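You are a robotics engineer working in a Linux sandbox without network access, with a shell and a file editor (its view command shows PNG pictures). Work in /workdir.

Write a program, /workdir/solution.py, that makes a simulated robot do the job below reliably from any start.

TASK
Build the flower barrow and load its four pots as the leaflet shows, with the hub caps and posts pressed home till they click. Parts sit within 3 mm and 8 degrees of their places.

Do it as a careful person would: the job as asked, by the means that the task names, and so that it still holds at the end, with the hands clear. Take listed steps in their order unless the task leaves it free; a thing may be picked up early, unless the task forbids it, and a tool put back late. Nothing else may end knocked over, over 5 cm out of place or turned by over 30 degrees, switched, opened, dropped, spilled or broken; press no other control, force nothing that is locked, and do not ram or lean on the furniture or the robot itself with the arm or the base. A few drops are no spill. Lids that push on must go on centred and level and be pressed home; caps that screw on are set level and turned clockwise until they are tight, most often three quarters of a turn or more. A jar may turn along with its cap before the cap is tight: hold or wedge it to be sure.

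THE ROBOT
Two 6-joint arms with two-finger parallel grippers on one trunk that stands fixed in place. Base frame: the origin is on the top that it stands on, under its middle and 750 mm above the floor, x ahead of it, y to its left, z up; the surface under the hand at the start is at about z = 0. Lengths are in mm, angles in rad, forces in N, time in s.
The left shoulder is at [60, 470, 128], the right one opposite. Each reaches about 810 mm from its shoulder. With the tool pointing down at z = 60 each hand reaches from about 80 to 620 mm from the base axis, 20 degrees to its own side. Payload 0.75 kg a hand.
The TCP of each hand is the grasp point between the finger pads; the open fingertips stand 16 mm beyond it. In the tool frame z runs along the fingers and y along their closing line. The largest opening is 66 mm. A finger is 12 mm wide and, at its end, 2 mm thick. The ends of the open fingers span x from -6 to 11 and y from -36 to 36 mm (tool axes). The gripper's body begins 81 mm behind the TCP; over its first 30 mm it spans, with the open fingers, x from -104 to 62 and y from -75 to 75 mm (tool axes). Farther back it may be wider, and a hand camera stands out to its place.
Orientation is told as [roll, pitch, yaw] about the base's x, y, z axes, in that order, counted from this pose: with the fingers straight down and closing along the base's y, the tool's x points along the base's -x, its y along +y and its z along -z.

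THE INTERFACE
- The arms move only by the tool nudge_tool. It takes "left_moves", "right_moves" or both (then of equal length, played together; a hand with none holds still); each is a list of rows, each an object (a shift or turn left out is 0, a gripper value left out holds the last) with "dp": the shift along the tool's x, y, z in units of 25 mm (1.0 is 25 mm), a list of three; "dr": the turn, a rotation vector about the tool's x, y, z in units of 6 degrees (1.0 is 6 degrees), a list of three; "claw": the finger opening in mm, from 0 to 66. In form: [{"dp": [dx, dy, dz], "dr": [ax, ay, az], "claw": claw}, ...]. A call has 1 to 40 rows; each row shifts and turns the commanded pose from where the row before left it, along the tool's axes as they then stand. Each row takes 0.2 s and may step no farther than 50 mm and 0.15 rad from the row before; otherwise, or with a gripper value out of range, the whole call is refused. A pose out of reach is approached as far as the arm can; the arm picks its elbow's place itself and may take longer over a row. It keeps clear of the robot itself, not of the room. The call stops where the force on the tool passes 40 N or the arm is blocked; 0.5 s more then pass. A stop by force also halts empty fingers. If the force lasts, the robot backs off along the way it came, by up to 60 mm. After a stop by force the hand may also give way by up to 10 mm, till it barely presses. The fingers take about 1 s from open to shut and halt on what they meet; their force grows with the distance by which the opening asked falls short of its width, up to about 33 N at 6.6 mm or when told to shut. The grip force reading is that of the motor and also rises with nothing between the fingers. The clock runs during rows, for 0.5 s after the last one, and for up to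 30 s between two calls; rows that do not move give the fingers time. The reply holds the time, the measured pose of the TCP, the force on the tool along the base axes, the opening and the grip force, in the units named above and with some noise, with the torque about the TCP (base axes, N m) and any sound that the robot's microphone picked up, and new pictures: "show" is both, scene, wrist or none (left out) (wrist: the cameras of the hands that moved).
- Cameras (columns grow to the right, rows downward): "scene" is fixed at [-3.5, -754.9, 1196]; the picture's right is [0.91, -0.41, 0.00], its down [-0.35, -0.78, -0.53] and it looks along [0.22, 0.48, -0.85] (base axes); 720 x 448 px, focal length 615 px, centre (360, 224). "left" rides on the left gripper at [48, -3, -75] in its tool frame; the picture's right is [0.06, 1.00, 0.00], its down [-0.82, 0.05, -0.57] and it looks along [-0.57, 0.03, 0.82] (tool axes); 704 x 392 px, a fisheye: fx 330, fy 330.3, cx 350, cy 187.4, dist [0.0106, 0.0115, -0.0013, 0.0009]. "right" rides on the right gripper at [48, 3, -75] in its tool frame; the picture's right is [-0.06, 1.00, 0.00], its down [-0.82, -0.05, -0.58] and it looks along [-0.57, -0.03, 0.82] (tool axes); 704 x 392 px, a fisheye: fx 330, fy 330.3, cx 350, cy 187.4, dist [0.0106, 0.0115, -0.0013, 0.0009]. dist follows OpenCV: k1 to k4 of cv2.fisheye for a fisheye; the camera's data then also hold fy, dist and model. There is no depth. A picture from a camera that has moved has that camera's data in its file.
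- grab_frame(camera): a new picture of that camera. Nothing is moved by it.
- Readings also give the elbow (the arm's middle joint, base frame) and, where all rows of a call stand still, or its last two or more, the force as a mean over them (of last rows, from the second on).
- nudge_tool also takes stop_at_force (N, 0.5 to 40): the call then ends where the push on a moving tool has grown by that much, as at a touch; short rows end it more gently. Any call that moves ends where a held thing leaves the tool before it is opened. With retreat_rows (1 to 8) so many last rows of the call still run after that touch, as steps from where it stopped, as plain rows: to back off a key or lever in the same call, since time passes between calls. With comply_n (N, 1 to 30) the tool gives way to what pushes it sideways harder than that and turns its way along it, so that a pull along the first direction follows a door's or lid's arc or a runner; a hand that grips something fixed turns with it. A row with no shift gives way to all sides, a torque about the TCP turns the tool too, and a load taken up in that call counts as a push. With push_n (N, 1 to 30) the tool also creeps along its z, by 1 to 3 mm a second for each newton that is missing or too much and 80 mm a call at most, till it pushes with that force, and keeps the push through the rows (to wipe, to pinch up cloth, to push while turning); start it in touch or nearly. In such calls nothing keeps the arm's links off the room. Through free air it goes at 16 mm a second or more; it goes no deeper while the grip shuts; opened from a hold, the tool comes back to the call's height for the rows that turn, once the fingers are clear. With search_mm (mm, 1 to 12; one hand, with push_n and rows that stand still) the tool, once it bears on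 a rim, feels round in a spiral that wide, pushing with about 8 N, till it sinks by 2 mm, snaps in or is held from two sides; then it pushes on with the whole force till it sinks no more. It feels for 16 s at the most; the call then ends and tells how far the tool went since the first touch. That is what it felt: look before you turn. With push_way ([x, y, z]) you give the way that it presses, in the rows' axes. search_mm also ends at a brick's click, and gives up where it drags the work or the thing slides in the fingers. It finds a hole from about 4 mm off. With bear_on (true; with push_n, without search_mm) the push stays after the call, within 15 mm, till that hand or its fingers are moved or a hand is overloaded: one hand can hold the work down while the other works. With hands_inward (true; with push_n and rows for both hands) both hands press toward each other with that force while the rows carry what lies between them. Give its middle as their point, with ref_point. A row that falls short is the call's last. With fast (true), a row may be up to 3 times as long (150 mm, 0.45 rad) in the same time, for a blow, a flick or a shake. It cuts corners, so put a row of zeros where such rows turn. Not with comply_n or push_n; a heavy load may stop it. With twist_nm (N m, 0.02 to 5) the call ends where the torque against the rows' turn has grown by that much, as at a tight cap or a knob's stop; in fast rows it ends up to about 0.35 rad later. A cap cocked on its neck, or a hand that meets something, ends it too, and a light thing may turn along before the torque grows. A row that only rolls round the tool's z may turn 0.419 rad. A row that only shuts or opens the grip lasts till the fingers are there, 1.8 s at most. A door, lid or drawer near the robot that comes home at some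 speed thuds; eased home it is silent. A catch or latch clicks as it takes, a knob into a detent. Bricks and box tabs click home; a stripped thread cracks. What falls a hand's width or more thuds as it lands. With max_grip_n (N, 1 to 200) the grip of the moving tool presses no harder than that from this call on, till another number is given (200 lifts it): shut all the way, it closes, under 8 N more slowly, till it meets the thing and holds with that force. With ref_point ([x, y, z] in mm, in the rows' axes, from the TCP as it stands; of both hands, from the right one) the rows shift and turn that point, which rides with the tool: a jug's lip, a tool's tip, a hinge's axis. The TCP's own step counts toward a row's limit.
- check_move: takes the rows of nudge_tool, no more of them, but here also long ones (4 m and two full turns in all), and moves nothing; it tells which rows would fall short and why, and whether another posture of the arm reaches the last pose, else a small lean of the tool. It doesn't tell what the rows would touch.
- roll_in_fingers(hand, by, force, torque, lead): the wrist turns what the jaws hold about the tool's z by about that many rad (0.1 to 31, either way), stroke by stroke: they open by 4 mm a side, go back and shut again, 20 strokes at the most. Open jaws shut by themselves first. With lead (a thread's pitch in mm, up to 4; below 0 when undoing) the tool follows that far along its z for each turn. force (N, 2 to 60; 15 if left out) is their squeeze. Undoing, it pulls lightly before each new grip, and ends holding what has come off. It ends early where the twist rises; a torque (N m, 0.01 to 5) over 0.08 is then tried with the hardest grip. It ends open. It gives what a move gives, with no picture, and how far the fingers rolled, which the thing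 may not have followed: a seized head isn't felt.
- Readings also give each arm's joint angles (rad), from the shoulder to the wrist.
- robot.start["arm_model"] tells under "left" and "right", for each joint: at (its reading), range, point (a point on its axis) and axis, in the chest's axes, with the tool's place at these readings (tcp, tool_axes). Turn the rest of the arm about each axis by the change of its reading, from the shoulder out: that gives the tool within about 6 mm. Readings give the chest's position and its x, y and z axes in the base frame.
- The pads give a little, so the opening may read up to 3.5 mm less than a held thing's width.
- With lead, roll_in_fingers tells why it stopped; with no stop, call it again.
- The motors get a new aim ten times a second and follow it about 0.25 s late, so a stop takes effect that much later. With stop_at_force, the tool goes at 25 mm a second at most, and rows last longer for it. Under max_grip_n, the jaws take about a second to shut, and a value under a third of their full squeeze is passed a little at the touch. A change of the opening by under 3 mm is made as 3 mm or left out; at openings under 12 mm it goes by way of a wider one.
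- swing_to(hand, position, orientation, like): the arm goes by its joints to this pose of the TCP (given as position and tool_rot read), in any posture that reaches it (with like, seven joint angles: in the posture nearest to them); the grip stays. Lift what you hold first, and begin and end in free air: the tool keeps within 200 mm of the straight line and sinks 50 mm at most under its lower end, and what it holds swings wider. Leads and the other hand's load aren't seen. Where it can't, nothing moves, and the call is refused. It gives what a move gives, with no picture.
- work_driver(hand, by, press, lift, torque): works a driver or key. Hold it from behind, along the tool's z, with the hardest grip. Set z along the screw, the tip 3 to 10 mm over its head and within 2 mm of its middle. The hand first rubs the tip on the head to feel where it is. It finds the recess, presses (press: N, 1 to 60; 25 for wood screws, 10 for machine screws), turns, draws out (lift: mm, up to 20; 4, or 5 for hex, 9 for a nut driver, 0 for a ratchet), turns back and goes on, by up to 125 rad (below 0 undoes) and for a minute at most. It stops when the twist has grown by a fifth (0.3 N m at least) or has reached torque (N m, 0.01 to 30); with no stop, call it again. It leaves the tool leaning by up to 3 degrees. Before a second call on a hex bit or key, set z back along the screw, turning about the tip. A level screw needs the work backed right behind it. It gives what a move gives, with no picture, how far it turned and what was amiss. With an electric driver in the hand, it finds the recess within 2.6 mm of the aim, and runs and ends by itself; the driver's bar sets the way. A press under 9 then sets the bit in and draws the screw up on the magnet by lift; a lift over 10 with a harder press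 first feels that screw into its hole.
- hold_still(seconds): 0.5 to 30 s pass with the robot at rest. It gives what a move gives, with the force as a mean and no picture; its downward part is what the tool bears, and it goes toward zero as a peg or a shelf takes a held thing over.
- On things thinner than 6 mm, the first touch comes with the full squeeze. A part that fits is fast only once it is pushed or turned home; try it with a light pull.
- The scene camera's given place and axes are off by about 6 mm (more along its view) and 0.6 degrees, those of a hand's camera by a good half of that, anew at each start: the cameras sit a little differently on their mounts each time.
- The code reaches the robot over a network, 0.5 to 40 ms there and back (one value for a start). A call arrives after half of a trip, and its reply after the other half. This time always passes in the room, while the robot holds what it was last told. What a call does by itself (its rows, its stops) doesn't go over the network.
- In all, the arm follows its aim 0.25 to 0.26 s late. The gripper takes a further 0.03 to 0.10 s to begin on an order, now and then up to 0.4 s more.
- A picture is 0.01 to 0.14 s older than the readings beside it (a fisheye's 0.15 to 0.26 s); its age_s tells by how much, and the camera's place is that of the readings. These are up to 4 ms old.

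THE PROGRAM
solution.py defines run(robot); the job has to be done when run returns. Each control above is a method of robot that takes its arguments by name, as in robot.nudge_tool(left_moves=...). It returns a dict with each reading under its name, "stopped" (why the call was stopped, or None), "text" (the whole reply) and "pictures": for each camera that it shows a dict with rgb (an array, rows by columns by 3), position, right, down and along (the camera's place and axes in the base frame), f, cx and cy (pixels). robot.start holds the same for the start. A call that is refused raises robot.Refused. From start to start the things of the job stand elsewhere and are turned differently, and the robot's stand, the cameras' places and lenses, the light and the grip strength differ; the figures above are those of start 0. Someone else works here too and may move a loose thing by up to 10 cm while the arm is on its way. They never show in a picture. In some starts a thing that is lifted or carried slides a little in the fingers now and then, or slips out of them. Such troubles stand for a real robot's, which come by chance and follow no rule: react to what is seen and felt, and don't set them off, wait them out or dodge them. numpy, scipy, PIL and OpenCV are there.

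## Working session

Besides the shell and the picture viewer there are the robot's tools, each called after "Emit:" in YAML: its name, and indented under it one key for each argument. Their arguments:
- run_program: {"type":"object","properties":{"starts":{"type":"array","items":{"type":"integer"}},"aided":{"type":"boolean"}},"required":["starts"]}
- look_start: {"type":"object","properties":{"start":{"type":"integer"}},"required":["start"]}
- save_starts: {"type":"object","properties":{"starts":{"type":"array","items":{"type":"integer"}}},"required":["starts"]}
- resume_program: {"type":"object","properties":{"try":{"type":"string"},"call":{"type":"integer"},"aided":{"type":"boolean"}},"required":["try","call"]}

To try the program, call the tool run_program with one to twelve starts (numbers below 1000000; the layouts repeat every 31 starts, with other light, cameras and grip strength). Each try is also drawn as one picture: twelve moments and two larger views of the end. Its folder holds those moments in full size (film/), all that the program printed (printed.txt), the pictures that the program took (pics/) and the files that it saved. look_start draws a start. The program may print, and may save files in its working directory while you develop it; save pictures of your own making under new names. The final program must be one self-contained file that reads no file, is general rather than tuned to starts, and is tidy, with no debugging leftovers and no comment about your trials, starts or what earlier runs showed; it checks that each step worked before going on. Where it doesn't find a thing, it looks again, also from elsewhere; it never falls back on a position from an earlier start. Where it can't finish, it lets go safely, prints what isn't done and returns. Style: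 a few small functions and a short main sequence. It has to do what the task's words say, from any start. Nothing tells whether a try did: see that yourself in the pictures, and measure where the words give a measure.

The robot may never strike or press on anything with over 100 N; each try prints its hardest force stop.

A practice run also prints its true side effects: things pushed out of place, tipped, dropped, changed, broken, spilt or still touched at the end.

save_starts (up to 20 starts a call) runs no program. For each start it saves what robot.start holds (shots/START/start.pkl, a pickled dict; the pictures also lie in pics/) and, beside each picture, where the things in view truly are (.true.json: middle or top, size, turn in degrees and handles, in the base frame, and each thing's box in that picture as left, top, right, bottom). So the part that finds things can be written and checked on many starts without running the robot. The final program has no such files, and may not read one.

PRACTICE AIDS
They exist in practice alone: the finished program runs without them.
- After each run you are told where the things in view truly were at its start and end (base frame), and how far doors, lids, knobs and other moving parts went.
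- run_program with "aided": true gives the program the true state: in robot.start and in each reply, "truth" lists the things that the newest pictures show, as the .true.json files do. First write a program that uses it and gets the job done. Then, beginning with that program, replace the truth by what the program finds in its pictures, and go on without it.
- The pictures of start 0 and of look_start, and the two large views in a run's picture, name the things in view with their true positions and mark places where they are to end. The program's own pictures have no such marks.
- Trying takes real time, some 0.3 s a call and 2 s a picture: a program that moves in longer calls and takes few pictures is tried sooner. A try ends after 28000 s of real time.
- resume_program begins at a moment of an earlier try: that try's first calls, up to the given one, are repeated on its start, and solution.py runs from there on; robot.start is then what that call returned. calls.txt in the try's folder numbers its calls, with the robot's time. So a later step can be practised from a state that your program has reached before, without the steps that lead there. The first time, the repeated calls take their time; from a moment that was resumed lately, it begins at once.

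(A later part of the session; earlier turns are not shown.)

```bash
cd /workdir; cat src/fb_finding.py src/g_skills.py
```

```text
# ---------------------------------------------------------------- finding

def on_table(x, y):
    """Whether a thing may lie here."""
    reach = np.hypot(x - 60, abs(y) - 470)
    return (abs(x - 285) < 345) & (abs(y + 75) < 515) & (reach > 80) & (reach < 675) & (np.hypot(x, y) > 30)


TABLE = np.array([(x, y, 10.0) for x in range(-30, 620, 30) for y in range(-560, 440, 30)
                  if 105 < hypot(x - 60, abs(y) - 470) < 640 and hypot(x, y) > 55])


def leaflet_portrait(dice):
    """Points on the leaflet's white face, on its drawings and on the table before it; by colour."""
    def face(y, up):
        return np.c_[135 / 297 * up, y, 265 / 297 * up]

    across, up = dice.uniform((-210, 0), (210, 1), (150, 2)).T
    drawings = np.repeat([(100, 48), (-93, 50), (155, 128), (52, 128), (-45, 128), (-150, 128)], 10, axis=0)
    return {PRINT: face(across, 297 * up ** 1.5), WOOD: np.c_[-4 - 25 * up, across, 0 * up][:50],
            INK: face(*(drawings + dice.normal(0, 6, drawings.shape)).T)}


def portrait(things, rest, dice):
    """Points on top of these things, with the first at rest, and on the table round them; by colour."""
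    shape = Shape()
    for thing in things:
        shape.include(thing.kind.shape, rest @ inverse(things[0].pose) @ thing.pose)
    balls, eye = shape.balls, 5000 * Z
    spots = dice.uniform((balls[:, :3] - balls[:, 3:]).min(0) - 8, (balls[:, :3] + balls[:, 3:]).max(0) + 8, (9000, 3))
    rays = unit(spots * [1, 1, 0] - eye)
    (depth, colours), (wider, _), margin = shape.cast(eye, rays), shape.cast(eye, rays, 2), 5 + balls[:, 3].max() / 20
    around = shape.cast(eye, rays, margin)[0] + margin
    colours[np.isinf(wider) & np.isfinite(around)] = WOOD
    points = eye + rays * np.where(colours == WOOD, around, depth)[:, None]
    return {colour: dice.choice(points[colours == colour], 4 + int((colours == colour).sum() ** 0.5)) for colour in set(colours) - {0, PLAIN}}


def evidence(cell, view, things, colours):
    """For each colour a map of where it shows unexplained, of where it could, and of how far the sight is free."""
    height, width = view.rgb.shape[:2]
    pixels = np.dstack(np.meshgrid(np.arange(1.5, width, 4), np.arange(1.5, height, 4))).reshape(-1, 2)
    depth, known = cell.cover(view, things).cast(view.pose[:3, 3], view.rays(pixels), 1.5)
    depth = np.minimum(depth, 2000) * view.shows(pixels, 6)
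    depth, known = (cv2.resize(m.reshape(height // 4, -1).astype(np.float32), (width, height), interpolation=cv2.INTER_NEAREST) for m in (depth, known))
    maps = {}
    for colour in colours:
        tint = view.tints[PALE if colour == WOOD and WHITE not in colours and PRINT not in colours else colour]
        tint = cv2.dilate(tint, np.ones((3, 3))) / np.float32(255)
        telling = np.maximum(tint * (colour in (MOSS, PINK, PURPLE, GREEN, BLUE)), 1 - view.tints[DARK] / np.float32(255))
        telling *= (known == 0) if colour == WOOD else (known != colour) & (known != PRINT)
        maps[colour] = cv2.merge([telling * (2 * tint - 1), telling, depth])
    return maps


def placed(places, points):
    """The points, for each (x, y, heading)."""
    c, s = np.cos(places[:, 2:]), np.sin(places[:, 2:])
    x, y, z = points.T
    return np.dstack([places[:, :1] + c * x - s * y, places[:, 1:2] + s * x + c * y, 0 * c + z])


def likeness(views, maps, looks, places):
    """How well the pictures bear out a portrait at each of these places, from -1 to 1."""
    scores = []
    for colour, points in looks.items():
        points, total = placed(places, points), 0
        for view, its_maps in zip(views, maps):
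            read = sample(its_maps[colour], view.project(points))
            total += (read[..., :2] * (read[..., 2:] > norm(points - view.pose[:3, 3])[..., None] - 3)).mean(1) / len(views)
        scores.append(1.3 * total[:, 0] / (total[:, 1] + 0.3))
    return np.where(on_table(*places.T[:2]), 0.75 * np.average(scores, 0, [len(points) for points in looks.values()]) + 0.25 * np.min(scores, 0), -1)


def seeds(views, maps, looks, dice):
    """Places (x, y, heading) that put a point of a portrait on a pixel of its colour."""
    places = [np.zeros((1, 3))]
    for (view, its_maps), colour in product(zip(views, maps), set(looks) - {WOOD, PALE}):
        pixels = np.argwhere((its_maps[colour][..., 0] > 0.3) & (its_maps[colour][..., 2] > 150))[:, ::-1]
        pixels = dice.permutation(pixels)[:6000]
        points, rays, eye = dice.choice(looks[colour], len(pixels)), view.rays(pixels), view.pose[:3, 3]
        spots = eye + rays * ((points[:, 2] - eye[2]) / np.minimum(rays[:, 2], -0.01))[:, None]
        angles = dice.uniform(-pi, pi, len(pixels))
        middles = spots[:, :2] @ [1, 1j] - points[:, :2] @ [1, 1j] * np.exp(1j * angles)
        found = np.c_[middles.real, middles.imag, angles]
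        places.append(found[on_table(middles.real, middles.imag)][:1200 // len(views)])
    return np.vstack(places)


def likely_places(views, maps, looks, dice):
    """The few places, best first, where a portrait suits the pictures: (likeness, pose)."""
    size = max(norm(points[:, :2]).max() for points in looks.values())
    places = seeds(views, maps, looks, dice)
    for jitter in np.array([0.2, 0.12, 0.08, 0.05, 0.03, 0.02, 0.01, 0]) * (size + 15):
        scores, best = likeness(views, maps, looks, places), []
        left = np.argsort(-scores)[:400]
        while len(left) and len(best) < 6 + jitter * 150 / (size + 15):
            best.append(left[0])
            gaps = places[left] - places[left[0]]
            left = left[norm(gaps[:, :2]) + size * abs(np.sin(gaps[:, 2] / 2)) > max(8, jitter)]
        places, scores = places[best], scores[best]
        steps = dice.standard_t(2, (len(best), 500 // len(best), 3)) * [jitter, jitter, jitter / size] / 2
        steps[:, 1, 2], steps[:, :2, :2], steps[:, 0, 2] = pi, 0, 0
        found, places = places, (places[:, None] + steps).reshape(-1, 3)
    return [(score, shift(x, y) @ turn("z", angle)) for score, (x, y, angle) in zip(scores, found)]


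def guesses(cell, view, thing):
    """Where a lost thing may be, by this view: (likeness, carrier, pose on it). At first all things stand upright."""
    group = [thing] + [t for t in cell.riders(thing) if t is not thing and not t.lost]
    found = [(0.8, parent, local) for parent, local in thing.homes]
    for rest in thing.kind.rests[:None if cell.ready else 1]:
        looks = portrait(group, rest, cell.dice)
        turns, odds = EITHER_WAY if thing.kind is BODY else UPRIGHT, 1 if rest is thing.kind.rests[0] else 0.8
        for score, place in likely_places([view], [evidence(cell, view, group, looks)], looks, cell.dice)[:3]:
            if score > 0.25 and all(apart(place @ rest, parent.pose @ local) > 15 for parent, local in thing.homes):
                found += [(score * odds, None, place @ s @ rest) for s in turns]
    return found


def detect(cell, views, thing):
    """Puts a thing where its colours and edges suit these views best; gives the share of its edges that are seen there."""
    best = (0.2, 0, thing.parent, thing.local)
    for view in views:
        for score, thing.parent, thing.local in guesses(cell, view, thing):
            thing.lost = False
            fit = search(cell, view, thing, SEATED if thing.parent else ROUGH)
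            thing.put(fit.pose, thing.parent)
            merit = score * fit.quality * fit.count ** 0.1 * (fit.count >= 14)
            best = max(best, (merit, fit.quality, thing.parent, thing.local), key=first)
    _, quality, thing.parent, thing.local = best
    return quality


def still_there(cell, view, thing):
    """Tells whether a thing is plainly seen about where it was last."""
    fit = search(cell, view, thing, SEATED if thing.parent else ROUGH)
    if fit.quality > 0.72 and fit.count > 50:
        thing.put(fit.pose, thing.parent)
        return True
    return False


def find(cell, views, thing):
    """Seeks a lost thing in these views and, in doubt, takes a closer look."""
    if thing.kind is LEAFLET:
        looks = leaflet_portrait(cell.dice)
        score, place = likely_places(views, [evidence(cell, view, [thing], looks) for view in views], looks, cell.dice)[0]
        thing.local, thing.lost = (place, False) if score > 0.14 else (thing.local, True)
        return
    if still_there(cell, views[-1], thing):
        thing.lost = False
        return
    quality = detect(cell, views, thing)
    thing.lost = True
    if quality and (quality < 0.72 or thing.parent is None and thing.pose[2, 2] < 0.9):
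        quality = detect(cell, [look_at(cell, thing, cell.arms, (190, 330))], thing)
    thing.lost = quality < 0.5


def in_sight(view, cover):
    """How well a view shows each spot of the table, from 0 to 1."""
    eye = view.pose[:3, 3]
    depth, rays = norm(TABLE - eye), unit(TABLE - eye)
    shown = view.shows(view.project(TABLE), 22) & (cover.cast(eye, rays, 5)[0] > depth)
    return shown * np.clip((-rays[:, 2] - 0.55) / 0.15, 0, 1) * np.clip((660 - depth) / 100, 0, 1)


def look_round(cell, odds):
    """Takes a picture of those spots of the table that have the best odds."""
    ways = []
    for arm in cell.arms:
        scenery = cell.scenery().include(arm.mate.hand_shape(arm.mate.joints))
        for tool in viewpoints(cell, arm, cell.dice.choice(TABLE, 250, p=odds / odds.sum()), (300, 450), (-35, 20)):
            ways.append((odds @ in_sight(*imagined(arm, tool, scenery)) / (1 + norm(arm.backward(tool) - arm.joints) / 20), arm, tool))
    if not ways:
        raise Trouble("no hand can get a look at the table")
    _, arm, tool = max(ways, key=first)
    cell.travel(arm, tool)
    return arm.look()


def survey(cell, things, least=1):
    """Looks over the table, first around where these things were, till all of them are found."""
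    odds, views = 0.01 + sum(np.exp(-norm(TABLE - thing.pose[:3, 3]) / 50) for thing in things), []
    for thing in things:
        thing.lost = True
    while any(thing.lost for thing in things):
        if len(views) == 16:
            raise Trouble(f"the {next(thing.name for thing in things if thing.lost)} can't be found")
        views.append(look_round(cell, odds))
        odds = odds * (1 - 0.9 * in_sight(views[-1], cell.cover(views[-1])))
        for thing in things * (len(views) >= least):
            if thing.lost:
                find(cell, views if len(views) == least or thing.kind is LEAFLET else views[-1:], thing)


# ---------------------------------------------------------------- handling

RISE = 1.2  # how far a hand rides up when it presses sideways


def backed_off(tool, share=1.0):
    return shift(z=22 * share) @ tool @ shift(z=-28 * share)


def eyeing(tool):
    """The pose from which the camera sees what the fingers are to take."""
    return shift(z=20) @ tool @ shift(16, 0, -45)


def take_poses(tool):
    return [tool, backed_off(tool, 0.5), eyeing(tool)]


def put_poses(kind, place, hold):
    """The tool's poses with the part in its place, before it, and after letting go."""
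    return [place @ hold, shift(z=40) @ place @ shift(z=kind.depth + 11) @ hold, backed_off(place @ hold)]


def ease(arm, room, poses, opening):
    """How well the hand can take these poses, by clearance, joint range and past troubles; below 0 it can't."""
    joints = [arm.backward(pose) for pose in poses] if poses[0][2, 2] < -0.4 else [None]
    room_to_move = min(map(comfort, joints))
    if room_to_move < 0 or abs(np.diff(joints, axis=0)).max() > 0.7:
        return -1.0
    hand, gap = hand_balls(min(OPEN, round(opening))), min(14.0, *map(foot_gap, poses))
    for q in joints:
        balls = arm.balls(q, hand)
        gap = min(gap, room.gap(balls, fine=True, table=False))
        if gap < 0 or (balls[:, 2] < balls[:, 3] - 1).any():
            return -1.0
    troubles = sum(norm(joints[0] - other) < 0.5 for other in arm.shunned)
    return (gap + 30 * min(room_to_move, 0.45) - 4 * poses[0][2, 2]) * 0.7 ** troubles


def take_hold(cell, arm, part, hold, width):
    """Closes the fingers on a part, with the tool at this pose in the part's axes."""
    if arm.claw != OPEN:
        arm.set_claw(OPEN)
    part.ground()
    cell.handled = part
    cell.travel(arm, eyeing(part.pose @ hold))
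    view = arm.look()
    carried = isinstance(part.parent, Thing) and sight(cell, view, part.parent, LOOSE, 10).good
    if not sight(cell, view, part, NUDGED if carried else LOOSE, 5 if carried else 10, alone=True).good:
        raise Trouble(f"the {part.name} isn't where it was")
    opening = min(OPEN, width + part.kind.play)
    if opening < OPEN:
        arm.set_claw(opening)
    arm.settle(backed_off(part.pose @ hold, 0.45), 2, 2, lax=Z)
    arm.settle(part.pose @ hold, 1.6, 3)
    arm.set_claw(0)
    if not max(0.5, width - 5) < arm.width < width + 4:
        withdraw(arm, opening)
        raise Trouble(f"the fingers didn't close on the {part.name}")
    part.put(part.pose, arm)
    part.local = shift(y=-apply(part.local @ hold, PINCH)[1]) @ part.local


def lift(arm):
    arm.slide(shift(z=14) @ arm.pose, 4, free=False, rest=0)
    arm.slide(shift(z=25) @ arm.pose)


def withdraw(arm, opening):
    arm.set_claw(min(OPEN, opening))
    arm.slide(backed_off(arm.pose, 0.5), 6, free=False, rest=0)
    arm.slide(backed_off(arm.pose, 0.8))


def set_down(cell, arm, thing, spot):
    def tool(height):
        return shift(z=height) @ spot @ inverse(thing.local)

    cell.travel(arm, tool(22))
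    sight_load(cell, arm.look(), thing)
    arm.settle(tool(6), 2.5, 2)
    arm.slide(tool(-1.5), 3, free=False)
    thing.put(shift(*(thing.pose - spot)[:2, 3]) @ spot, None)
    withdraw(arm, arm.width + 7)


def shed(cell, arm):
    """Lowers what a hand holds onto a free spot till it touches, and lets go; the thing then counts as lost."""
    thing, hand, room = cell.load(arm), cell.laden_hand(arm), Room(cell.standing())
    tools = [shift(x, -y * arm.side, hand[:, 2].max() + 30) @ DOWN for x, y in product(range(200, 450, 40), range(100, 450, 40))]
    cell.travel(arm, max(tools, key=lambda tool: min(90, room.gap(move_balls(tool, hand), table=False)) - apart(tool, arm.pose) / 50))
    arm.push(-Z, 4, 28)
    arm.relax()
    thing.put(level(thing.pose), None)
    thing.lost = True
    withdraw(arm, OPEN)


def steady(cell, arm, hold, force):
    """Presses on the deck with shut fingertips, and keeps pressing."""
    body = cell["body"]
    if arm.claw != OPEN:
        arm.set_claw(OPEN)
    cell.travel(arm, backed_off(body.pose @ hold, 1.5))
    if not sight(cell, arm.look(), body, LOOSE, 15).good:
        raise Trouble("the body isn't where it was")
    arm.set_claw(0)
    arm.settle(shift(z=8) @ body.pose @ hold, 2.5, 2)
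    arm.slide(body.pose @ hold, 3, free=False, rest=0)
    arm.push(-Z, force, 12, bear_on=True)


class Fitting:
    """A part on its way into its seat on a base."""

    def __init__(self, cell, job):
        self.cell, self.job, self.part, self.base = cell, job, cell[job.name], cell[job.base]
        self.kind, self.misses, self.witnessed = self.part.kind, [], False
        self.clicks = sum(cell[j.name].kind.snaps for j in JOBS[:JOBS.index(job) + 1])

    @property
    def arm(self):
        return self.part.parent

    @property
    def place(self):
        return self.base.pose @ self.job.seat

    @property
    def inward(self):
        return -self.place[:3, 2]

    @property
    def pegs(self):
        return apply(self.part.local, self.kind.pegs)

    @property
    def clicked(self):
        """Whether all push fits up to this one have been heard to click home."""
        return len(self.cell.clicks) >= self.clicks

    def tool(self, out, aside=(0, 0), skew=0.0):
        """The tool's pose with the part so far out of its seat."""
        return self.place @ shift(*aside, out) @ spin("z", skew) @ inverse(self.part.local)

    def offsets(self):
        """Where the pegs are, in the seat's axes, from where they belong."""
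        return apply(inverse(self.place) @ self.part.pose, self.kind.pegs) - self.kind.pegs

    def entered(self):
        offsets, upright = self.offsets(), -self.inward @ self.part.pose[:3, 2] > 0.95
        return upright and offsets[:, 2].max() < self.kind.depth - 3.5 and norm(offsets[:, :2]).max() < 4

    def lodged(self):
        """Tells whether the part, left to itself, has its pegs in their holes; it is then given the axes of its seat."""
        if self.part.parent in self.cell.arms:
            return False
        self.part.local = self.part.local @ max(self.kind.spins, key=lambda s: (inverse(self.place) @ self.part.pose @ s).trace())
        if self.entered():
            self.part.put(self.part.pose, self.base)
        return self.entered()

    def look(self):
        """Corrects how the part lies in the fingers and where the base is."""
        view = self.arm.look()
        held = sight_load(self.cell, view, self.part, *(WITNESSED, ()) if self.witnessed else ())
        base = sight(self.cell, view, self.base, NUDGED)
        if base.quality < 0.65:
            base = sight(self.cell, view, self.base, LOOSE, 16)
        if not (base.good or base.hidden):
            raise Trouble(f"the {self.base.name} isn't where it was")
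        if held.quality < 0.3:
            raise Trouble(f"the {self.part.name} lies askew in the fingers")

    def witness(self):
        """Has the other hand look across the part, which its own camera sees end on."""
        cell, across = self.cell, self.arm.pose[:3, 1]
        view = look_at(cell, self.part, [self.arm.mate], (200, 320), lambda tool: abs(across @ (tool @ self.arm.mount)[:3, 2]))
        fit = search(cell, view, self.base, ROUGH, 10)
        if fit.good:
            view.pose = self.base.pose @ inverse(fit.pose) @ view.pose
            self.witnessed = sight_load(cell, view, self.part, (5, 0.2, 2, 0.5, 4, 0.2), (4, 8)).good
        cell.park(self.arm.mate)

    def approach(self):
        """Brings the part near its seat, where the camera sees both."""
        toward = np.sign((self.arm.shoulder - self.place[:3, 3]) @ self.place[:3, 1])
        self.witnessed, self.misses = False, []
        self.cell.travel(self.arm, shift(z=32) @ self.tool(self.kind.depth + 11, (0, 75 * toward * (self.kind is AWNING))))
        view = self.arm.look()
        seen = sight_load(self.cell, view, self.part).good
        if not sight(self.cell, view, self.base, LOOSE, 16).good:
            raise Trouble(f"the {self.base.name} isn't where it was")
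        if self.kind is AWNING:
            self.arm.slide(self.tool(self.kind.depth + 30))
        if self.kind in (RAIL, SIGN):
            self.witness()
        if not (seen or self.witnessed):
            raise Trouble(f"the {self.part.name} lies askew in the fingers")

    def doubt(self):
        """How far off the pegs may be across their holes: most of all along the camera's sight."""
        ray = unit(apply(inverse(self.place), self.arm.view.pose[:3, 3]) - self.kind.pegs.mean(0))[:2]
        return 1.4 * np.eye(2) + np.outer(ray, ray)

    def likeliest(self):
        """Where the hole most likely is, given where the pegs have missed it."""
        grid = np.array(list(product(np.arange(-3.9, 4, 0.3), repeat=2)))
        odds = np.exp(-norm(grid @ np.linalg.inv(self.doubt())) ** 2 / 1.5)
        for miss in self.misses:
            odds *= 1 - 0.7 * np.exp(-norm(grid - miss) ** 2 / 1.5)
        return grid[odds.argmax()]

    def peck(self):
        """Sets the pegs on their holes, presses and wiggles; tells whether they went in."""
        arm, depth, up = self.arm, self.kind.depth, Z @ self.place[:3, :2]
        aside, push = self.likeliest(), self.job.touch * self.inward
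        for out in (11, 7.5, 4.5):
            arm.slide(self.tool(depth + out, aside))
        self.look()
        arm.settle(self.tool(depth + 2.5, aside), 0.9, 4, self.pegs, self.inward)
        aside = aside - RISE * up
        touch, skew = self.tool(depth - 2, aside), 1.2 * (len(self.kind.pegs) > 1)
        arm.press([(self.tool(depth + 0.5, aside), 0 * push)] + [(touch, k * push) for k in (0, 0.3, 0.6, 1)], self.pegs.mean(0))
        tried = self.offsets()[:, :2].mean(0)
        ring = [self.tool(depth - 2, aside + self.doubt() @ [cos(a), sin(a)], skew * sin(a * 1.5)) for a in np.arange(1, 12) * pi / 4]
        for poses in ring[:6], ring[6:] + [touch]:
            if not self.entered():
                arm.press([(pose, push) for pose in poses], self.pegs.mean(0))
        if self.kind.snaps:
            arm.push(self.inward, 7, 6, comply_n=2)
        self.look()
        if self.entered() or self.kind.snaps and self.clicked:
            return True
        self.misses.append(tried)
        self.back_out()
        return False

    def back_out(self):
        """Draws the part clear of its seat, if it is near."""
        offsets = self.offsets()
        if norm(offsets).min() < self.kind.depth + 12:
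            self.arm.relax()
            self.arm.slide(shift(*self.inward * min(-2, offsets[:, 2].min() - self.kind.depth - 6)) @ self.arm.pose, 4, free=False)

    def insert(self):
        """Finds the holes with the pegs, in a few rounds of tries."""
        for _ in range(2):
            self.approach()
            if any(self.peck() for _ in range(4)):
                return
        raise Trouble(f"the {self.part.name} didn't go in")

    def push_home(self):
        """Pushes the part in, ever harder, till it is home and the push fits have clicked."""
        for attempt in range(3):
            self.arm.push(self.inward, 18 + 5 * attempt if self.kind.snaps or not self.clicked else 4 + 3 * attempt, comply_n=2)
            self.look()
            if self.clicked and (self.kind.snaps or self.offsets()[:, 2].max() < 1.5):
                break

    def let_go(self):
        arm = self.arm
        arm.relax()
        self.part.homes.append((self.base, self.job.seat))
        self.part.put(self.place if self.kind.snaps and self.clicked else self.part.pose, self.base)
        withdraw(arm, arm.width + 7)

    def fit(self, lodged):
        """Takes the held part home and lets go; after a trouble it leaves the part clear of its seat, or home."""
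        try:
            if not lodged:
                self.insert()
            self.push_home()
        except Trouble:
            if not (self.kind.snaps and self.clicked):
                self.back_out()
                raise
        self.let_go()

    def seated(self, arm=None):
        """Looks whether the part sits in its place, first with this hand from where it is."""
        cell, part, kind = self.cell, self.part, self.kind
        for attempt in range(3):
            view = arm.look() if arm and not attempt else look_at(cell, part, [arm] if arm else cell.arms)
            if sight(cell, view, self.base, LOOSE, 10).good and sight(cell, view, part, SEATED, 6, alone=True).good:
                if abs(self.offsets()).max() < 2.2 and -self.inward @ part.pose[:3, 2] > cos(radians(5)):
                    part.local = self.job.seat
                    return True
        return False
```

```bash
cd /workdir; cat src/h_plans.py src/i_main.py; cat dev/wrap.py
```

```text
# ---------------------------------------------------------------- planning

class Job:
    """A part and its seat on a base, the force to feel for that with, and where and how hard to hold the deck down."""

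    def __init__(self, name, seat, base="body", touch=7, steady_at=(), weight=14):
        self.name, self.seat, self.base, self.touch, self.steady_at, self.weight = name, seat, base, touch, steady_at, weight
        self.on_body = seat if base == "body" else AWNING_SEAT @ seat


def on_axle(side, out):
    return shift(-55, side * out, 30) @ spin("x", -90 * side)


AWNING_SEAT = shift(z=147)
OVER_AXLE = ((-50, 0), (-50, 22), (-50, -22), (0, 0))
HANDLE_END = ((108, 0), (104, 26), (104, -26))
JOBS = [Job("wheel 1", on_axle(1, 56.3), touch=6, steady_at=OVER_AXLE, weight=18),
        Job("wheel 2", on_axle(-1, 56.3), touch=6, steady_at=OVER_AXLE, weight=18),
        Job("cap 1", on_axle(1, 60.5), touch=6.5, steady_at=OVER_AXLE, weight=25),
        Job("cap 2", on_axle(-1, 60.5), touch=6.5, steady_at=OVER_AXLE, weight=25),
        Job("white pot", shift(-75, 0, 45)), Job("blue pot", shift(-25, 0, 45)),
        Job("yellow pot", shift(25, 0, 45)), Job("purple pot", shift(75, 0, 45)),
        Job("rail 1", shift(0, -32, 54)), Job("rail 2", shift(0, 32, 54)),
        Job("post 1", shift(-108, 0, 54), steady_at=HANDLE_END), Job("post 2", shift(108, 0, 54)),
        Job("awning", AWNING_SEAT), Job("sign", shift(z=23), base="awning")]
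NO_BALLS = np.zeros((0, 4))


class Way:
    """A way to handle a part: the arm and its hold, the part's spins where it is taken and put, and the other hand's hold."""

    def __init__(self, arm, hold, width, drawback):
        self.arm, self.hold, self.width, self.drawback = arm, hold, width, drawback
        self.taken = self.put = np.eye(4)
        self.steadying = self.filled = None

    def rate_take(self, room, kind, pose):
        poses = [(take_poses(pose @ s @ self.hold), s) for s in kind.spins]
        score, self.taken = max(((ease(self.arm, room, tools, self.width + kind.play), s) for tools, s in poses), key=first)
        return score

    def puts(self, room, kind, place):
        """Yields (ease, spin) for each way round that the part can be put in its place."""
        for s in kind.spins:
            score = ease(self.arm, room, put_poses(kind, place, s @ self.hold), self.width + 7)
            if score >= 0:
                yield score, s

    def take(self, cell, part, lodged=False):
        """Takes the part, unless it is lodged out of where it is, and gives it the axes that it will have in its place."""
        part.local = part.local @ self.taken @ inverse(self.put)
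        cell.park(self.arm.mate)
        if part.parent is not self.arm:
            take_hold(cell, self.arm, part, self.put @ self.hold, self.width)
            if not lodged:
                lift(self.arm)


def all_ways(cell, kind):
    return [Way(arm, *way) for arm, way in product(cell.arms, kind.grips)]


def takes(cell, part, without=()):
    """(ease, way) for each way to have a part in a hand."""
    if part.parent in cell.arms:
        return [(30, Way(part.parent, inverse(part.local), part.parent.width, 0))]
    room = Room(cell.standing([part, *without]))
    ways = [(way.rate_take(room, part.kind, part.pose), way) for way in all_ways(cell, part.kind) if not cell.load(way.arm)]
    return [way for way in ways if way[0] >= 0]


def clearance(one, other):
    """The gap between the larger balls of two arms."""
    one, other = one[one[:, 3] > 4], other[other[:, 3] > 4]
    return (cdist(one[:, :3], other[:, :3]) - one[:, 3:] - other[:, 3]).min() - 6


class Site:
    """The body at a pose among other things."""

    def __init__(self, pose, things):
        self.pose, self.around, self.room = pose, Room(things), Room(things + [Thing("body", BODY, pose)])
        self.steadyings = cache(self.find_steadyings)

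    def find_steadyings(self, arm, spots):
        """The ways, best first, to press on the deck at one of these spots: (ease, hold, balls that the arm fills)."""
        ways = []
        for (rank, (x, y)), tilt, s in product(enumerate(spots), (0, 20, -20, 38, -38), ROUND[::3]):
            hold = shift(x, y, 58.5 + abs(tilt) / 20) @ s @ grip((0, 0, 0), tilt)
            poses = [self.pose @ hold, backed_off(self.pose @ hold, 1.5)]
            score = ease(arm, self.around, poses, 0) * (1 - rank / 12 - abs(tilt) / 200)
            if score > 0:
                ways.append((score, hold, arm.filled(poses, 0)))
        return sorted(ways, key=first, reverse=True) if spots else [(99, None, None)]

    def rate_fitting(self, job, kind, way, enough=99):
        """How well a part can be fitted this way, with the other hand's help; notes the best spin and help in the way."""
        best, place = -1.0, self.pose @ job.on_body
        for score, s in way.puts(self.room, kind, place):
            if score > best:
                tools = put_poses(kind, place, s @ way.hold)
                filled = way.arm.filled(tools, way.width + 7)
                filled = np.vstack([filled, move_balls(backed_off(tools[0], 3) @ inverse(tools[0]), filled[-len(filled) // 3:])])
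            for its_score, hold, balls in self.steadyings(way.arm.mate, job.steady_at):
                joint_score = min(score, its_score)
                if joint_score <= best:
                    break
                joint_score = joint_score if hold is None else min(joint_score, 2 * clearance(filled, balls))
                if joint_score > max(0, best):
                    best, way.put, way.steadying, way.filled = joint_score, s, hold, filled
            if best > enough:
                break
        return best


def site_of(cell, job):
    """The body where it stands. The fingers fit between the pots, so these don't count for a rail."""
    part, body = cell[job.name], cell["body"]
    pots = [cell[name] for name in POTS if part.kind is RAIL and cell[name].parent is body]
    return Site(body.pose, [thing for thing in cell.standing([part] + pots) if thing is not body])


def plan_job(cell, job, lodged):
    """The best way to take a part and fit it, or None."""
    part, site, ways = cell[job.name], site_of(cell, job), []
    for take, way in [(30, way) for way in all_ways(cell, part.kind)] if lodged else takes(cell, part):
        put = site.rate_fitting(job, part.kind, way)
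        way.taken = way.put if lodged else way.taken
        if put >= 0:
            ways.append((min(take, put) + put / 4 - way.drawback, way))
    return max(ways, key=first, default=(0, None))[1]


def rate_site(site, jobs, takers):
    """How well the jobs can be done at a site, and the balls that the hands then fill."""
    scores, filled = [], []
    for job in jobs:
        kind, ways = takers[job.name]
        best = (-1.0, None)
        for way in ways:
            share = 1 - way.drawback / 80
            if best[0] < 22 * share:
                best = max(best, (site.rate_fitting(job, kind, way, 24) * share, way.filled), key=first)
        if best[0] < 4:
            return -99, None
        scores.append(best[0])
        filled.append(best[1])
    return min(scores) + np.mean(scores) / 2, np.vstack(filled)


def takers_of(cell, job, due):
    """The part's kind, and the ways to hold it in its turn; unless it is due, also those that need it moved first."""
    part, gone = cell[job.name], [cell["body"]] + [cell[j.name] for j in JOBS[:JOBS.index(job)]]
    direct = [way for score, way in takes(cell, part, gone) if score > 3]
    moved = [Way(way.arm, way.hold, way.width, way.drawback + 30) for way in all_ways(cell, part.kind)]
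    return part.kind, sorted(direct + moved * (part.parent is None and not due or not direct), key=lambda way: way.drawback)


def in_the_way(things, spot):
    barrow = Room([Thing("barrow", BARROW, spot)])
    return [t for t in things if t.parent is None and barrow.gap_to(t, t.pose) < (45 if t.kind is AWNING else 20)]


def make_room(cell, jobs):
    """Stands the body where these jobs can be done, after clearing that spot."""
    body = cell["body"]
    things, takers, rated = cell.standing([body]), {job.name: takers_of(cell, job, job is jobs[0]) for job in jobs}, []
    spots = [shift(x, y) @ spin("z", a) for x, y, a in product(range(170, 320, 20), range(-110, 71, 20), range(0, 360, 15))]
    spots.sort(key=lambda spot: norm((spot[:2, 3] - [230, 0]) * [1, 1.3]) + 90 * abs(spot[1, 0]))
    for spot in [level(body.pose)] + spots:
        blocking = in_the_way(things, spot)
        if all(t.kind.grips for t in blocking):
            score, filled = rate_site(Site(spot, [t for t in things if t not in blocking]), jobs, takers)
            if score > 0:
                rated.append((score - 4 * len(blocking) + 2 * (apart(spot, level(body.pose)) < 0.01), spot, blocking, filled))
        if len(rated) == 16:
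            break
    if not rated:
        raise Trouble("there is no room to work on the barrow")
    _, spot, blocking, filled = max(rated, key=first)
    for thing in sorted(blocking, key=lambda t: t.kind is AWNING):
        move(cell, thing, lambda: free_spots(cell, thing, spot, filled))
    if body.parent or apart(spot, level(body.pose)) > 0.01:
        move(cell, body, lambda: [spot])


def free_spots(cell, thing, barrow_at, filled=NO_BALLS, near=(280, -260)):
    """Yields poses, best first, in which a loose thing can lie clear of everything."""
    room = Room(cell.standing([thing]) + [Thing("barrow", BARROW, barrow_at)], filled)
    for rest in [rest for rest in thing.kind.rests if rest[2, 3] < 15]:
        turns = [0] if thing.kind.pegs.size == 3 and rest[2, 2] == 1 else range(0, 180, 30)
        spots = [shift(x, y) @ spin("z", a) @ rest for x, y, a in product(range(120, 500, 25), range(-440, 300, 25), turns)]
        spots = [(room.gap_to(thing, spot), spot) for spot in spots]
        yield from (spot for gap, spot in sorted(spots, key=lambda way: apart(way[1], shift(*near)) / 12 - min(60, way[0])) if gap > 25)


def carry(cell, thing, spots):
    """Picks a thing up and stands it on the first of these spots that can be reached; tells whether there was one."""
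    room, ways = Room(cell.standing([thing])), takes(cell, thing)
    for spot in islice(spots, 200 * bool(ways)):
        puts = [(min(take, put) - way.drawback, way, s) for take, way in ways for put, s in way.puts(room, thing.kind, spot) if put > 3]
        if puts:
            _, way, way.put = max(puts, key=first)
            way.take(cell, thing)
            set_down(cell, way.arm, thing, spot)
            return True
    return False


def empty_hands(cell, but=None):
    """Puts down whatever else the hands hold."""
    for arm in cell.arms:
        load = cell.load(arm)
        if load not in (None, but) and not carry(cell, load, free_spots(cell, load, cell["body"].pose)):
            shed(cell, arm)


def move(cell, thing, spots):
    """Carries a thing to one of the spots that a function gives, after emptying the hands if need be."""
    if not carry(cell, thing, spots()):
        empty_hands(cell, thing)
        if not carry(cell, thing, spots()):
            raise Trouble(f"the {thing.name} can't be moved")


def meeting_poses(giver, given, taken):
    """The poses of a part, in the air between the arms, at which hands with these two holds can meet."""
    down, across = unit(given[:3, 2] + taken[:3, 2]), unit(given[:3, 2] - taken[:3, 2]) * giver.side
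    axes = np.eye(4)
    axes[:3, :3] = [np.cross(across, -down), across, -down]
    spots = (shift(220, 0, 170), shift(220, 0, 270), shift(240, -150, 170)) if abs(given[:3, 2] @ taken[:3, 2]) < 0.6 else ()
    return [spot @ spin("z", a) @ axes for spot, a in product(spots, (0, 25, -25))]


def hand_over(cell, part, wanted):
    """Passes a part to the other hand, which takes it in one of the wanted ways; tells whether that could be done."""
    room, kind, meetings = Room(cell.standing([part])), part.kind, []
    for (take, give), way, s in product(takes(cell, part), wanted, kind.spins[::len(kind.spins) // 12 + 1]):
        given, taken = give.taken @ give.hold, s @ way.hold
        if way.arm is give.arm.mate and norm(apply(given, PINCH) - apply(taken, PINCH)) > 30:
            for pose in meeting_poses(give.arm, given, taken):
                giving, taking = [pose @ given, backed_off(pose @ given, 1.3)], take_poses(pose @ taken)
                score = min(take, ease(give.arm, room, giving, OPEN), ease(way.arm, room, taking, OPEN))
                if score > 0:
                    score = min(score, 12 + 2 * clearance(give.arm.filled(giving, give.width), way.arm.filled(taking, way.width)))
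                    meetings.append((score - way.drawback / 2, score, give, way, taken, pose))
    _, score, give, way, taken, pose = max(meetings, key=first, default=[0] * 6)
    if score > 0:
        give.put = give.taken
        give.take(cell, part)
        cell.travel(give.arm, pose @ inverse(part.local))
        sight_load(cell, give.arm.look(), part)
        take_hold(cell, way.arm, part, taken, way.width)
        withdraw(give.arm, give.width + 16)
    return score > 0


def make_way(cell, job):
    """Lays the part elsewhere, passes it to the other hand or moves the barrow, so that a job becomes possible."""
    part, site, body = cell[job.name], site_of(cell, job), cell["body"]
    wanted = [way for way in all_ways(cell, part.kind) if site.rate_fitting(job, part.kind, way, 15) > 2]
    if wanted:
        room, near = Room(cell.standing([part])), (200, np.mean([way.arm.shoulder[1] for way in wanted]) / 3)
        spots = free_spots(cell, part, body.pose, near=near) if part.kind not in (RAIL, SIGN) else ()
        if carry(cell, part, (spot for spot in spots if any(way.rate_take(room, part.kind, spot) > 10 for way in wanted))):
            return
    if not hand_over(cell, part, wanted):
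        make_room(cell, JOBS[JOBS.index(job):])


# ---------------------------------------------------------------- building

def do_job(cell, job):
    """Picks a part up, fits it while the other hand holds the barrow, and checks it."""
    fitting, part = Fitting(cell, job), cell[job.name]
    empty_hands(cell, part)
    cell.handled = part
    if fitting.lodged() and fitting.clicked and fitting.seated():
        return
    lodged = fitting.lodged()
    way = plan_job(cell, job, lodged) or make_way(cell, job) or plan_job(cell, job, lodged := fitting.lodged())
    if way is None:
        raise Trouble(f"there is no way to fit the {job.name}")
    arm, helper = way.arm, way.arm.mate
    way.take(cell, part, lodged)
    if job.steady_at:
        if not lodged and clearance(helper.filled([cell["body"].pose @ way.steadying], OPEN), arm.filled([arm.pose], OPEN)) < 70:
            cell.park(arm)
        steady(cell, helper, way.steadying, job.weight)
    fitting.base.ground()
    fitting.fit(lodged)
    if job.steady_at:
        helper.relax()
        withdraw(helper, 0)
    if not (fitting.seated(arm) and fitting.clicked):
        raise Trouble(f"the {job.name} isn't home")
    if job.steady_at:
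        cell.park_both()


def draw_back(cell):
    """Raises the hands and parks them; a part that has left the fingers counts as lost."""
    for arm in cell.arms:
        load = cell.load(arm)
        arm.relax()
        if load:
            arm.set_claw(0)
        if load and arm.width < 0.5:
            load.put(level(load.pose), None)
            load.lost = True
        higher = arm.backward(backed_off(arm.pose))
        higher = higher if comfort(higher) > -0.05 else raised(arm, arm.joints, arm.pose[2, 3] + 45)
        if higher is not None and arm.pose[2, 3] < 250:
            arm.shunned.append(arm.joints)
            arm.follow(between(arm, [arm.joints, higher]), free=False)
        if not cell.load(arm):
            arm.set_claw(OPEN)
    cell.park_both()


def recover(cell):
    """After a trouble: draws the hands back, and finds the body and whatever else may have moved."""
    draw_back(cell)
    for arm in cell.arms:
        if cell.load(arm) and sight_load(cell, arm.look(), cell.load(arm)).quality < 0.4:
            shed(cell, arm)
            cell.park(arm)
    doubtful = [cell["body"], cell.handled, cell.handled.root]
    survey(cell, [t for t in cell.standing() if t in doubtful or t.lost and t.pose[2, 3] > -500])


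def persist(cell, step):
    """Does a step; after a trouble it recovers and tries again."""
    for attempt in range(7):
        try:
            if attempt:
                recover(cell)
            return step()
        except Trouble:
            if attempt == 6:
                raise


def get_ready(cell):
    """Calibrates the cameras and the joints, and finds everything on the table."""
    for arm in cell.arms:
        cell.park(arm)
        calibrate_mount(arm)
    survey(cell, [cell["body"]])
    persist(cell, lambda: calibrate_joints(cell))
    persist(cell, lambda: survey(cell, [cell[name] for name in ON_TABLE], 5))
    cell.things.remove(cell["unseen"])
    cell.ready = True


def match_caps(cell):
    """Names the caps so that each lies toward the side of the barrow that it is for."""
    one, two = cell["cap 1"], cell["cap 2"]
    if (one.pose - two.pose)[:3, 3] @ cell["body"].pose[:3, 1] < 0:
        one.name, two.name = two.name, one.name


def build(cell):
    get_ready(cell)
    persist(cell, lambda: make_room(cell, JOBS))
    match_caps(cell)
    for job in JOBS:
        persist(cell, lambda: do_job(cell, job))
        cell.done.append(job)
        del cell.clicks[Fitting(cell, job).clicks:]
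        for arm in cell.arms:
            arm.shunned.clear()


def run(robot):
    cell = Cell(robot)
    try:
        build(cell)
    except Trouble as trouble:
        print(f"Gave up, as {trouble}. Not done: {', '.join(job.name for job in JOBS if job not in cell.done)}.")
    for step in draw_back, empty_hands, draw_back:
        with suppress(Trouble):
            step(cell)
"""dev harness: tracing, overlays, truth comparison, state dumps"""
import os; os.environ['OMP_NUM_THREADS']='1'; os.environ['OPENBLAS_NUM_THREADS']='1'
import sys,time,pickle,traceback,json,numpy as np,cv2
import barrow as B
from base import watchdog
np.set_printoptions(precision=1,suppress=True,linewidth=200)
class S: calls=0; t=0; depth=0; truth=[]; n=0; cell=None; f=None; t0=time.time(); view=None; last={}; quiet=0; troubles=[]; failed=[]; done=[]; pecks=[]
def log(*a):
    if S.f is None: S.f=open('log.txt','a'); os.makedirs('o',exist_ok=True)
    print('%4d %6.1f '%(S.calls,S.t)+'  '*S.depth+' '.join(str(x) for x in a),file=S.f,flush=True)
class Proxy:
    def __init__(s,r): s.r=r; s.start=r.start; s.Refused=r.Refused
    def __getattr__(s,n):
        if n.startswith('__') or n=='r': raise AttributeError(n)
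        f=getattr(s.r,n)
        def call(**k):
            if S.calls>S.limit: raise KeyboardInterrupt('call limit')
            o=f(**k); S.calls+=1; S.t=o.get('t',S.t); S.last=o
            if o.get('pictures'): S.truth=o.get('truth') or []
            extra=[l for l in o['text'].split('\n') if not l.startswith(('left_','right_','t:','chest','left joints','right joints'))]
            if o.get('stopped') or any(w in o['text'].lower() for w in ('click','sound','thud','short','heard')): log('!!',o.get('stopped'),'|'.join(extra)[:400])
            return o
        return call
    def __getstate__(s): return {}
CENTRE={id(B.BODY):((21,0,27),'barrow body'),id(B.BLOCK):((0,0,10),'drilled block'),id(B.WHEEL):((0,0,0),'pink wheel'),id(B.CAP):((0,0,8),'hub cap'),id(B.LEAFLET):((96,0,132),'leaflet'),
 id(B.RAIL):((0,0,8.2),'picket rail'),id(B.POST):((0,0,54),'awning post'),id(B.AWNING):((0,0,11.5),'striped awning'),id(B.SIGN):((0,0,7.5),'shop sign')}
for n,k in B.POTS.items(): CENTRE[id(k)]=((0,0,25),n.replace(' ',' flower '))
def true_of(t):
    if id(t.kind) not in CENTRE: return None
    c,n=CENTRE[id(t.kind)]; p=B.apply(t.pose,c); c=[x for x in S.truth if n in x['name']]
    if not c: return None
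    x=min(c,key=lambda x:B.norm(np.array(x['centre'])-p)); return p,x
def cmp(t):
    r=true_of(t)
    if r is None: return ''
    p,x=r; m=180 if t.kind is not B.BODY else 360
    return ' [est-true %s yaw %.1f tilt %.1f/%s]'%(p-x['centre'],(np.degrees(B.heading(t.pose))-x['yaw']-90*(t.kind is B.LEAFLET)+m/2)%m-m/2,np.degrees(np.arccos(np.clip(t.pose[2,2],-1,1))),x.get('tilt'))
def six(P): v=B.untwist(P); return np.r_[v[:3],np.degrees(v[3:])]
def nm(a):
    if isinstance(a,(B.Thing,B.Arm,B.Job)): return a.name
    if isinstance(a,np.ndarray) and a.shape==(4,4): return str(a[:3,3])
    if isinstance(a,(int,float,str)): return str(a)[:12]
    if isinstance(a,list) and a and isinstance(a[0],B.Thing): return ','.join(t.name for t in a)
    return ''
def trace(name,after=None,owner=B):
    if not hasattr(owner,name): return
    f=getattr(owner,name)
    def g(*a,**k):
        log(name,*[x for x in map(nm,a) if x]); S.depth+=1
        try:
            r=f(*a,**k)
            if after: after(r,*a)
            return r
        except B.Trouble as e:
            if not hasattr(e,'logged'): e.logged=1; log('TROUBLE',e); S.troubles.append('%d:%s'%(S.calls,str(e)[4:50]))
            raise
        finally: S.depth-=1
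    setattr(owner,name,g)
def draw(view,shape,pose,cover,col):
    if not hasattr(view,'img'): return
    try: e=B.Edges(view,shape,pose,cover)
    except Exception: return
    for p in e.pixels(pose): cv2.circle(view.img,(int((p[0]*2+.5)*8),int((p[1]*2+.5)*8)),8,col,-1,cv2.LINE_AA,3)
    cv2.imwrite('o/%03d.jpg'%view.n,view.img,[cv2.IMWRITE_JPEG_QUALITY,85])
def dumpcell():
    c=S.cell; pn=lambda p:getattr(p,'name',None)
    return dict(things=[(t.name,t.local,pn(t.parent)) for t in c.things],more=[(t.lost,[(pn(p),l) for p,l in t.homes]) for t in c.things],
        arms=[{k:v for k,v in a.__dict__.items() if k not in('robot','view','mate')} for a in c.arms],extra={k:v for k,v in c.__dict__.items() if k not in('things','arms','left','right','robot','done','handled')})
def kind_of(n): return B.POTS[n] if n in B.POTS else B.UNSEEN if n=='unknown' else getattr(B,[w for w in n.split() if isinstance(getattr(B,w.upper(),0),B.Kind)][0].upper())
def loadcell(c,d):
    c.things=[B.Thing(n,kind_of(n),L) for n,L,p in d['things']]
    P=lambda p:c.left if p=='left' else c.right if p=='right' else c[p] if p else None
    for t,(n,L,p) in zip(c.things,d['things']): t.parent=P(p)
    for t,(lost,homes) in zip(c.things,d.get('more',[])): t.lost=lost; t.homes=[(P(p),l) for p,l in homes]
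    for a,x in zip(c.arms,d['arms']): a.__dict__.update(x)
    c.__dict__.update(d.get('extra',{}))
    for a in c.arms: a.clicks=c.clicks
def force(arm): return np.array(S.last.get(arm.name+'_force',(0,0,0)))
def install(limit=2500):
    S.limit=limit
    _V=B.View.__init__
    def V(s,picture,*a): _V(s,picture,*a); s.picture=picture
    B.View.__init__=V
    _look=B.Arm.look
    def look(s,*a,**k):
        v=_look(s,*a,**k); S.n+=1; v.n=S.n; S.view=v; v.truth=S.truth
        v.img=cv2.resize(v.picture['rgb'][...,::-1],None,fx=2,fy=2,interpolation=cv2.INTER_CUBIC)
        log('LOOK #%d'%v.n,s.name); cv2.imwrite('o/%03d.jpg'%v.n,v.img,[cv2.IMWRITE_JPEG_QUALITY,85])
        pic=dict(v.picture); pic['rgb']=cv2.imencode('.png',pic['rgb'])[1]
        pickle.dump(dict(pic=pic,pose=v.pose,arm=s.name,cell=dumpcell(),truth=S.truth,call=S.calls),open('o/%03d.pkl'%v.n,'wb')); return v
    B.Arm.look=look
    _follow=B.Arm.follow
    def follow(s,path,*a,**k):
        try: return _follow(s,path,*a,**k)
        finally:
            g=getattr(s,'goal',None); G=g[0] if g else s.forward(path[-1]); log('move',s.name[0],len(path),'to',B.apply(G,B.PINCH),'err',B.apply(s.pose,B.PINCH)-B.apply(G,B.PINCH),'rot',six(B.inverse(G)@s.pose)[3:],'F',force(s),'w',s.width,'push %s'%g[1] if g else '')
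    B.Arm.follow=follow
    _claw=B.Arm.set_claw
    def claw(s,w,**k): _claw(s,w,**k); log('claw',s.name[0],w,'->',s.width,'F',force(s))
    B.Arm.set_claw=claw
    def sighted(f):
        def g(cell,view,thing,*a,**k):
            before=thing.pose; r=f(cell,view,thing,*a,**k)
            if S.quiet: return r
            P=S.fit.pose
            log(f.__name__,thing.name,'q %.2f n %d'%(S.fit.quality,S.fit.count),'moved',six(B.inverse(before)@P),cmp(B.Thing('',thing.kind,P)))
            draw(view,thing.kind.shape,P,cell.cover(view,[thing]),(0,255,255) if thing.parent in cell.arms else (0,0,255)); return r
        return g
    for n in ('search','sight_load'): setattr(B,n,sighted(getattr(B,n)))
    _bf=B.best_fit
    def bf(*a,**k): S.fit=_bf(*a,**k); return S.fit
    B.best_fit=bf
    _detect=B.detect
    def detect(cell,views,t):
        S.quiet=1
        try: q=_detect(cell,views,t)
        finally: S.quiet=0
        keep=S.truth; S.truth=[x for v in views for x in v.truth]
        log('detect',t.name,'q %.2f %s on %s'%(q,t.pose[:3,3],nm(t.parent)),cmp(t)); S.truth=keep; return q
    B.detect=detect
    def offs(s):
        if S.fitting and S.fitting.part.parent is s: log('   offsets',*S.fitting.offsets(),'mateF',force(s.mate))
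    _press=B.Arm.press
    def press(s,steps,*a):
        s.goal=steps[-1]
        try: _press(s,steps,*a)
        finally: s.goal=None
        offs(s)
    B.Arm.press=press; S.fitting=None
    _push=B.Arm.push
    def push(s,way,f,*a,**k):
        p=s.pose
        try: _push(s,way,f,*a,**k)
        finally: log('PUSH',s.name[0],f,'moved',B.apply(s.pose,B.PINCH)-B.apply(p,B.PINCH),'rot',six(B.inverse(p)@s.pose)[3:],'F',force(s)); offs(s)
    B.Arm.push=push
    _relax=B.Arm.relax
    def relax(s):
        p=s.pose; _relax(s); log('relax',s.name[0],'moved',B.apply(s.pose,B.PINCH)-B.apply(p,B.PINCH),'F',force(s),'REFUSED' if s.aim is s.told else '')
    B.Arm.relax=relax
    def after(n):
        def g(r,s,*a):
            S.fitting=s; log('->',n,r,'offsets',*s.offsets())
            if n=='peck': S.pecks.append(s.part.name[0].upper() if r else s.part.name[0])
        return g
    for n in ('peck','push_home','look','witness','approach','seated','back_out'): trace(n,after(n),B.Fitting)
    for n in TRACED: trace(n)
    trace('find',lambda r,cell,views,t:log('->','LOST' if t.lost else 'found',t.pose[:3,3],cmp(t)))
    trace('calibrate_mount',lambda r,arm:log('mount',six(B.inverse(B.Arm(arm.robot,arm.name,[]).mount)@arm.mount)))
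    trace('solve_offsets',lambda r,cell,*a:log('misfit %.1f'%r,cell.left.offsets*1000,cell.right.offsets*1000,cmp(cell['body'])))
    trace('do_job',lambda r,cell,j:S.done.append(j.name)); _job=B.do_job
    def job(cell,j,*a):
        pickle.dump(dict(cell=dumpcell(),call=S.calls),open('state_%d.pkl'%S.calls,'wb'))
        log('=== JOB',j.name,'real %.0fs cpu %.0fs'%(time.time()-S.t0,time.process_time())); return _job(cell,j,*a)
    B.do_job=job
    _cell=B.Cell.__init__
    def cell(s,r): _cell(s,r); S.cell=s
    B.Cell.__init__=cell
TRACED='calibrate_joints take_hold withdraw make_room make_way carry set_down steady survey recover hand_over look_at shed'.split()
def build_on(cell,first=0):
    """dev main: goes on after a job that fails"""
    if not first:
        B.get_ready(cell); B.persist(cell,lambda:B.make_room(cell,B.JOBS)); B.match_caps(cell)
    for job in B.JOBS[first:]:
        try: B.persist(cell,lambda:B.do_job(cell,job))
        except Exception as e:
            S.failed.append(job.name); log('GIVE UP',job.name)
            if not isinstance(e,B.Trouble): log(traceback.format_exc()); print('BUG',repr(e)[:150])
            if len(S.failed)>1: return
            B.draw_back(cell); B.empty_hands(cell); B.recover(cell)
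        cell.clicks[:]=['x']*B.Fitting(cell,job).clicks; cell.done.append(job)
        for a in cell.arms: a.shunned.clear()
def guarded(robot,f,sec=3000,limit=2500):
    watchdog(sec); install(limit)
    try: f(Proxy(robot)); res='END'
    except BaseException as e: res='EXC '+repr(e)[:200]; log(traceback.format_exc())
    print(res,'| jobs',len(S.done),'failed',S.failed,'calls',S.calls,'looks',S.n,'t %.0f real %.0f cpu %.0f'%(S.t,time.time()-S.t0,time.process_time()))
    print('pecks',''.join(S.pecks)); print('troubles',S.troubles[:12])
```

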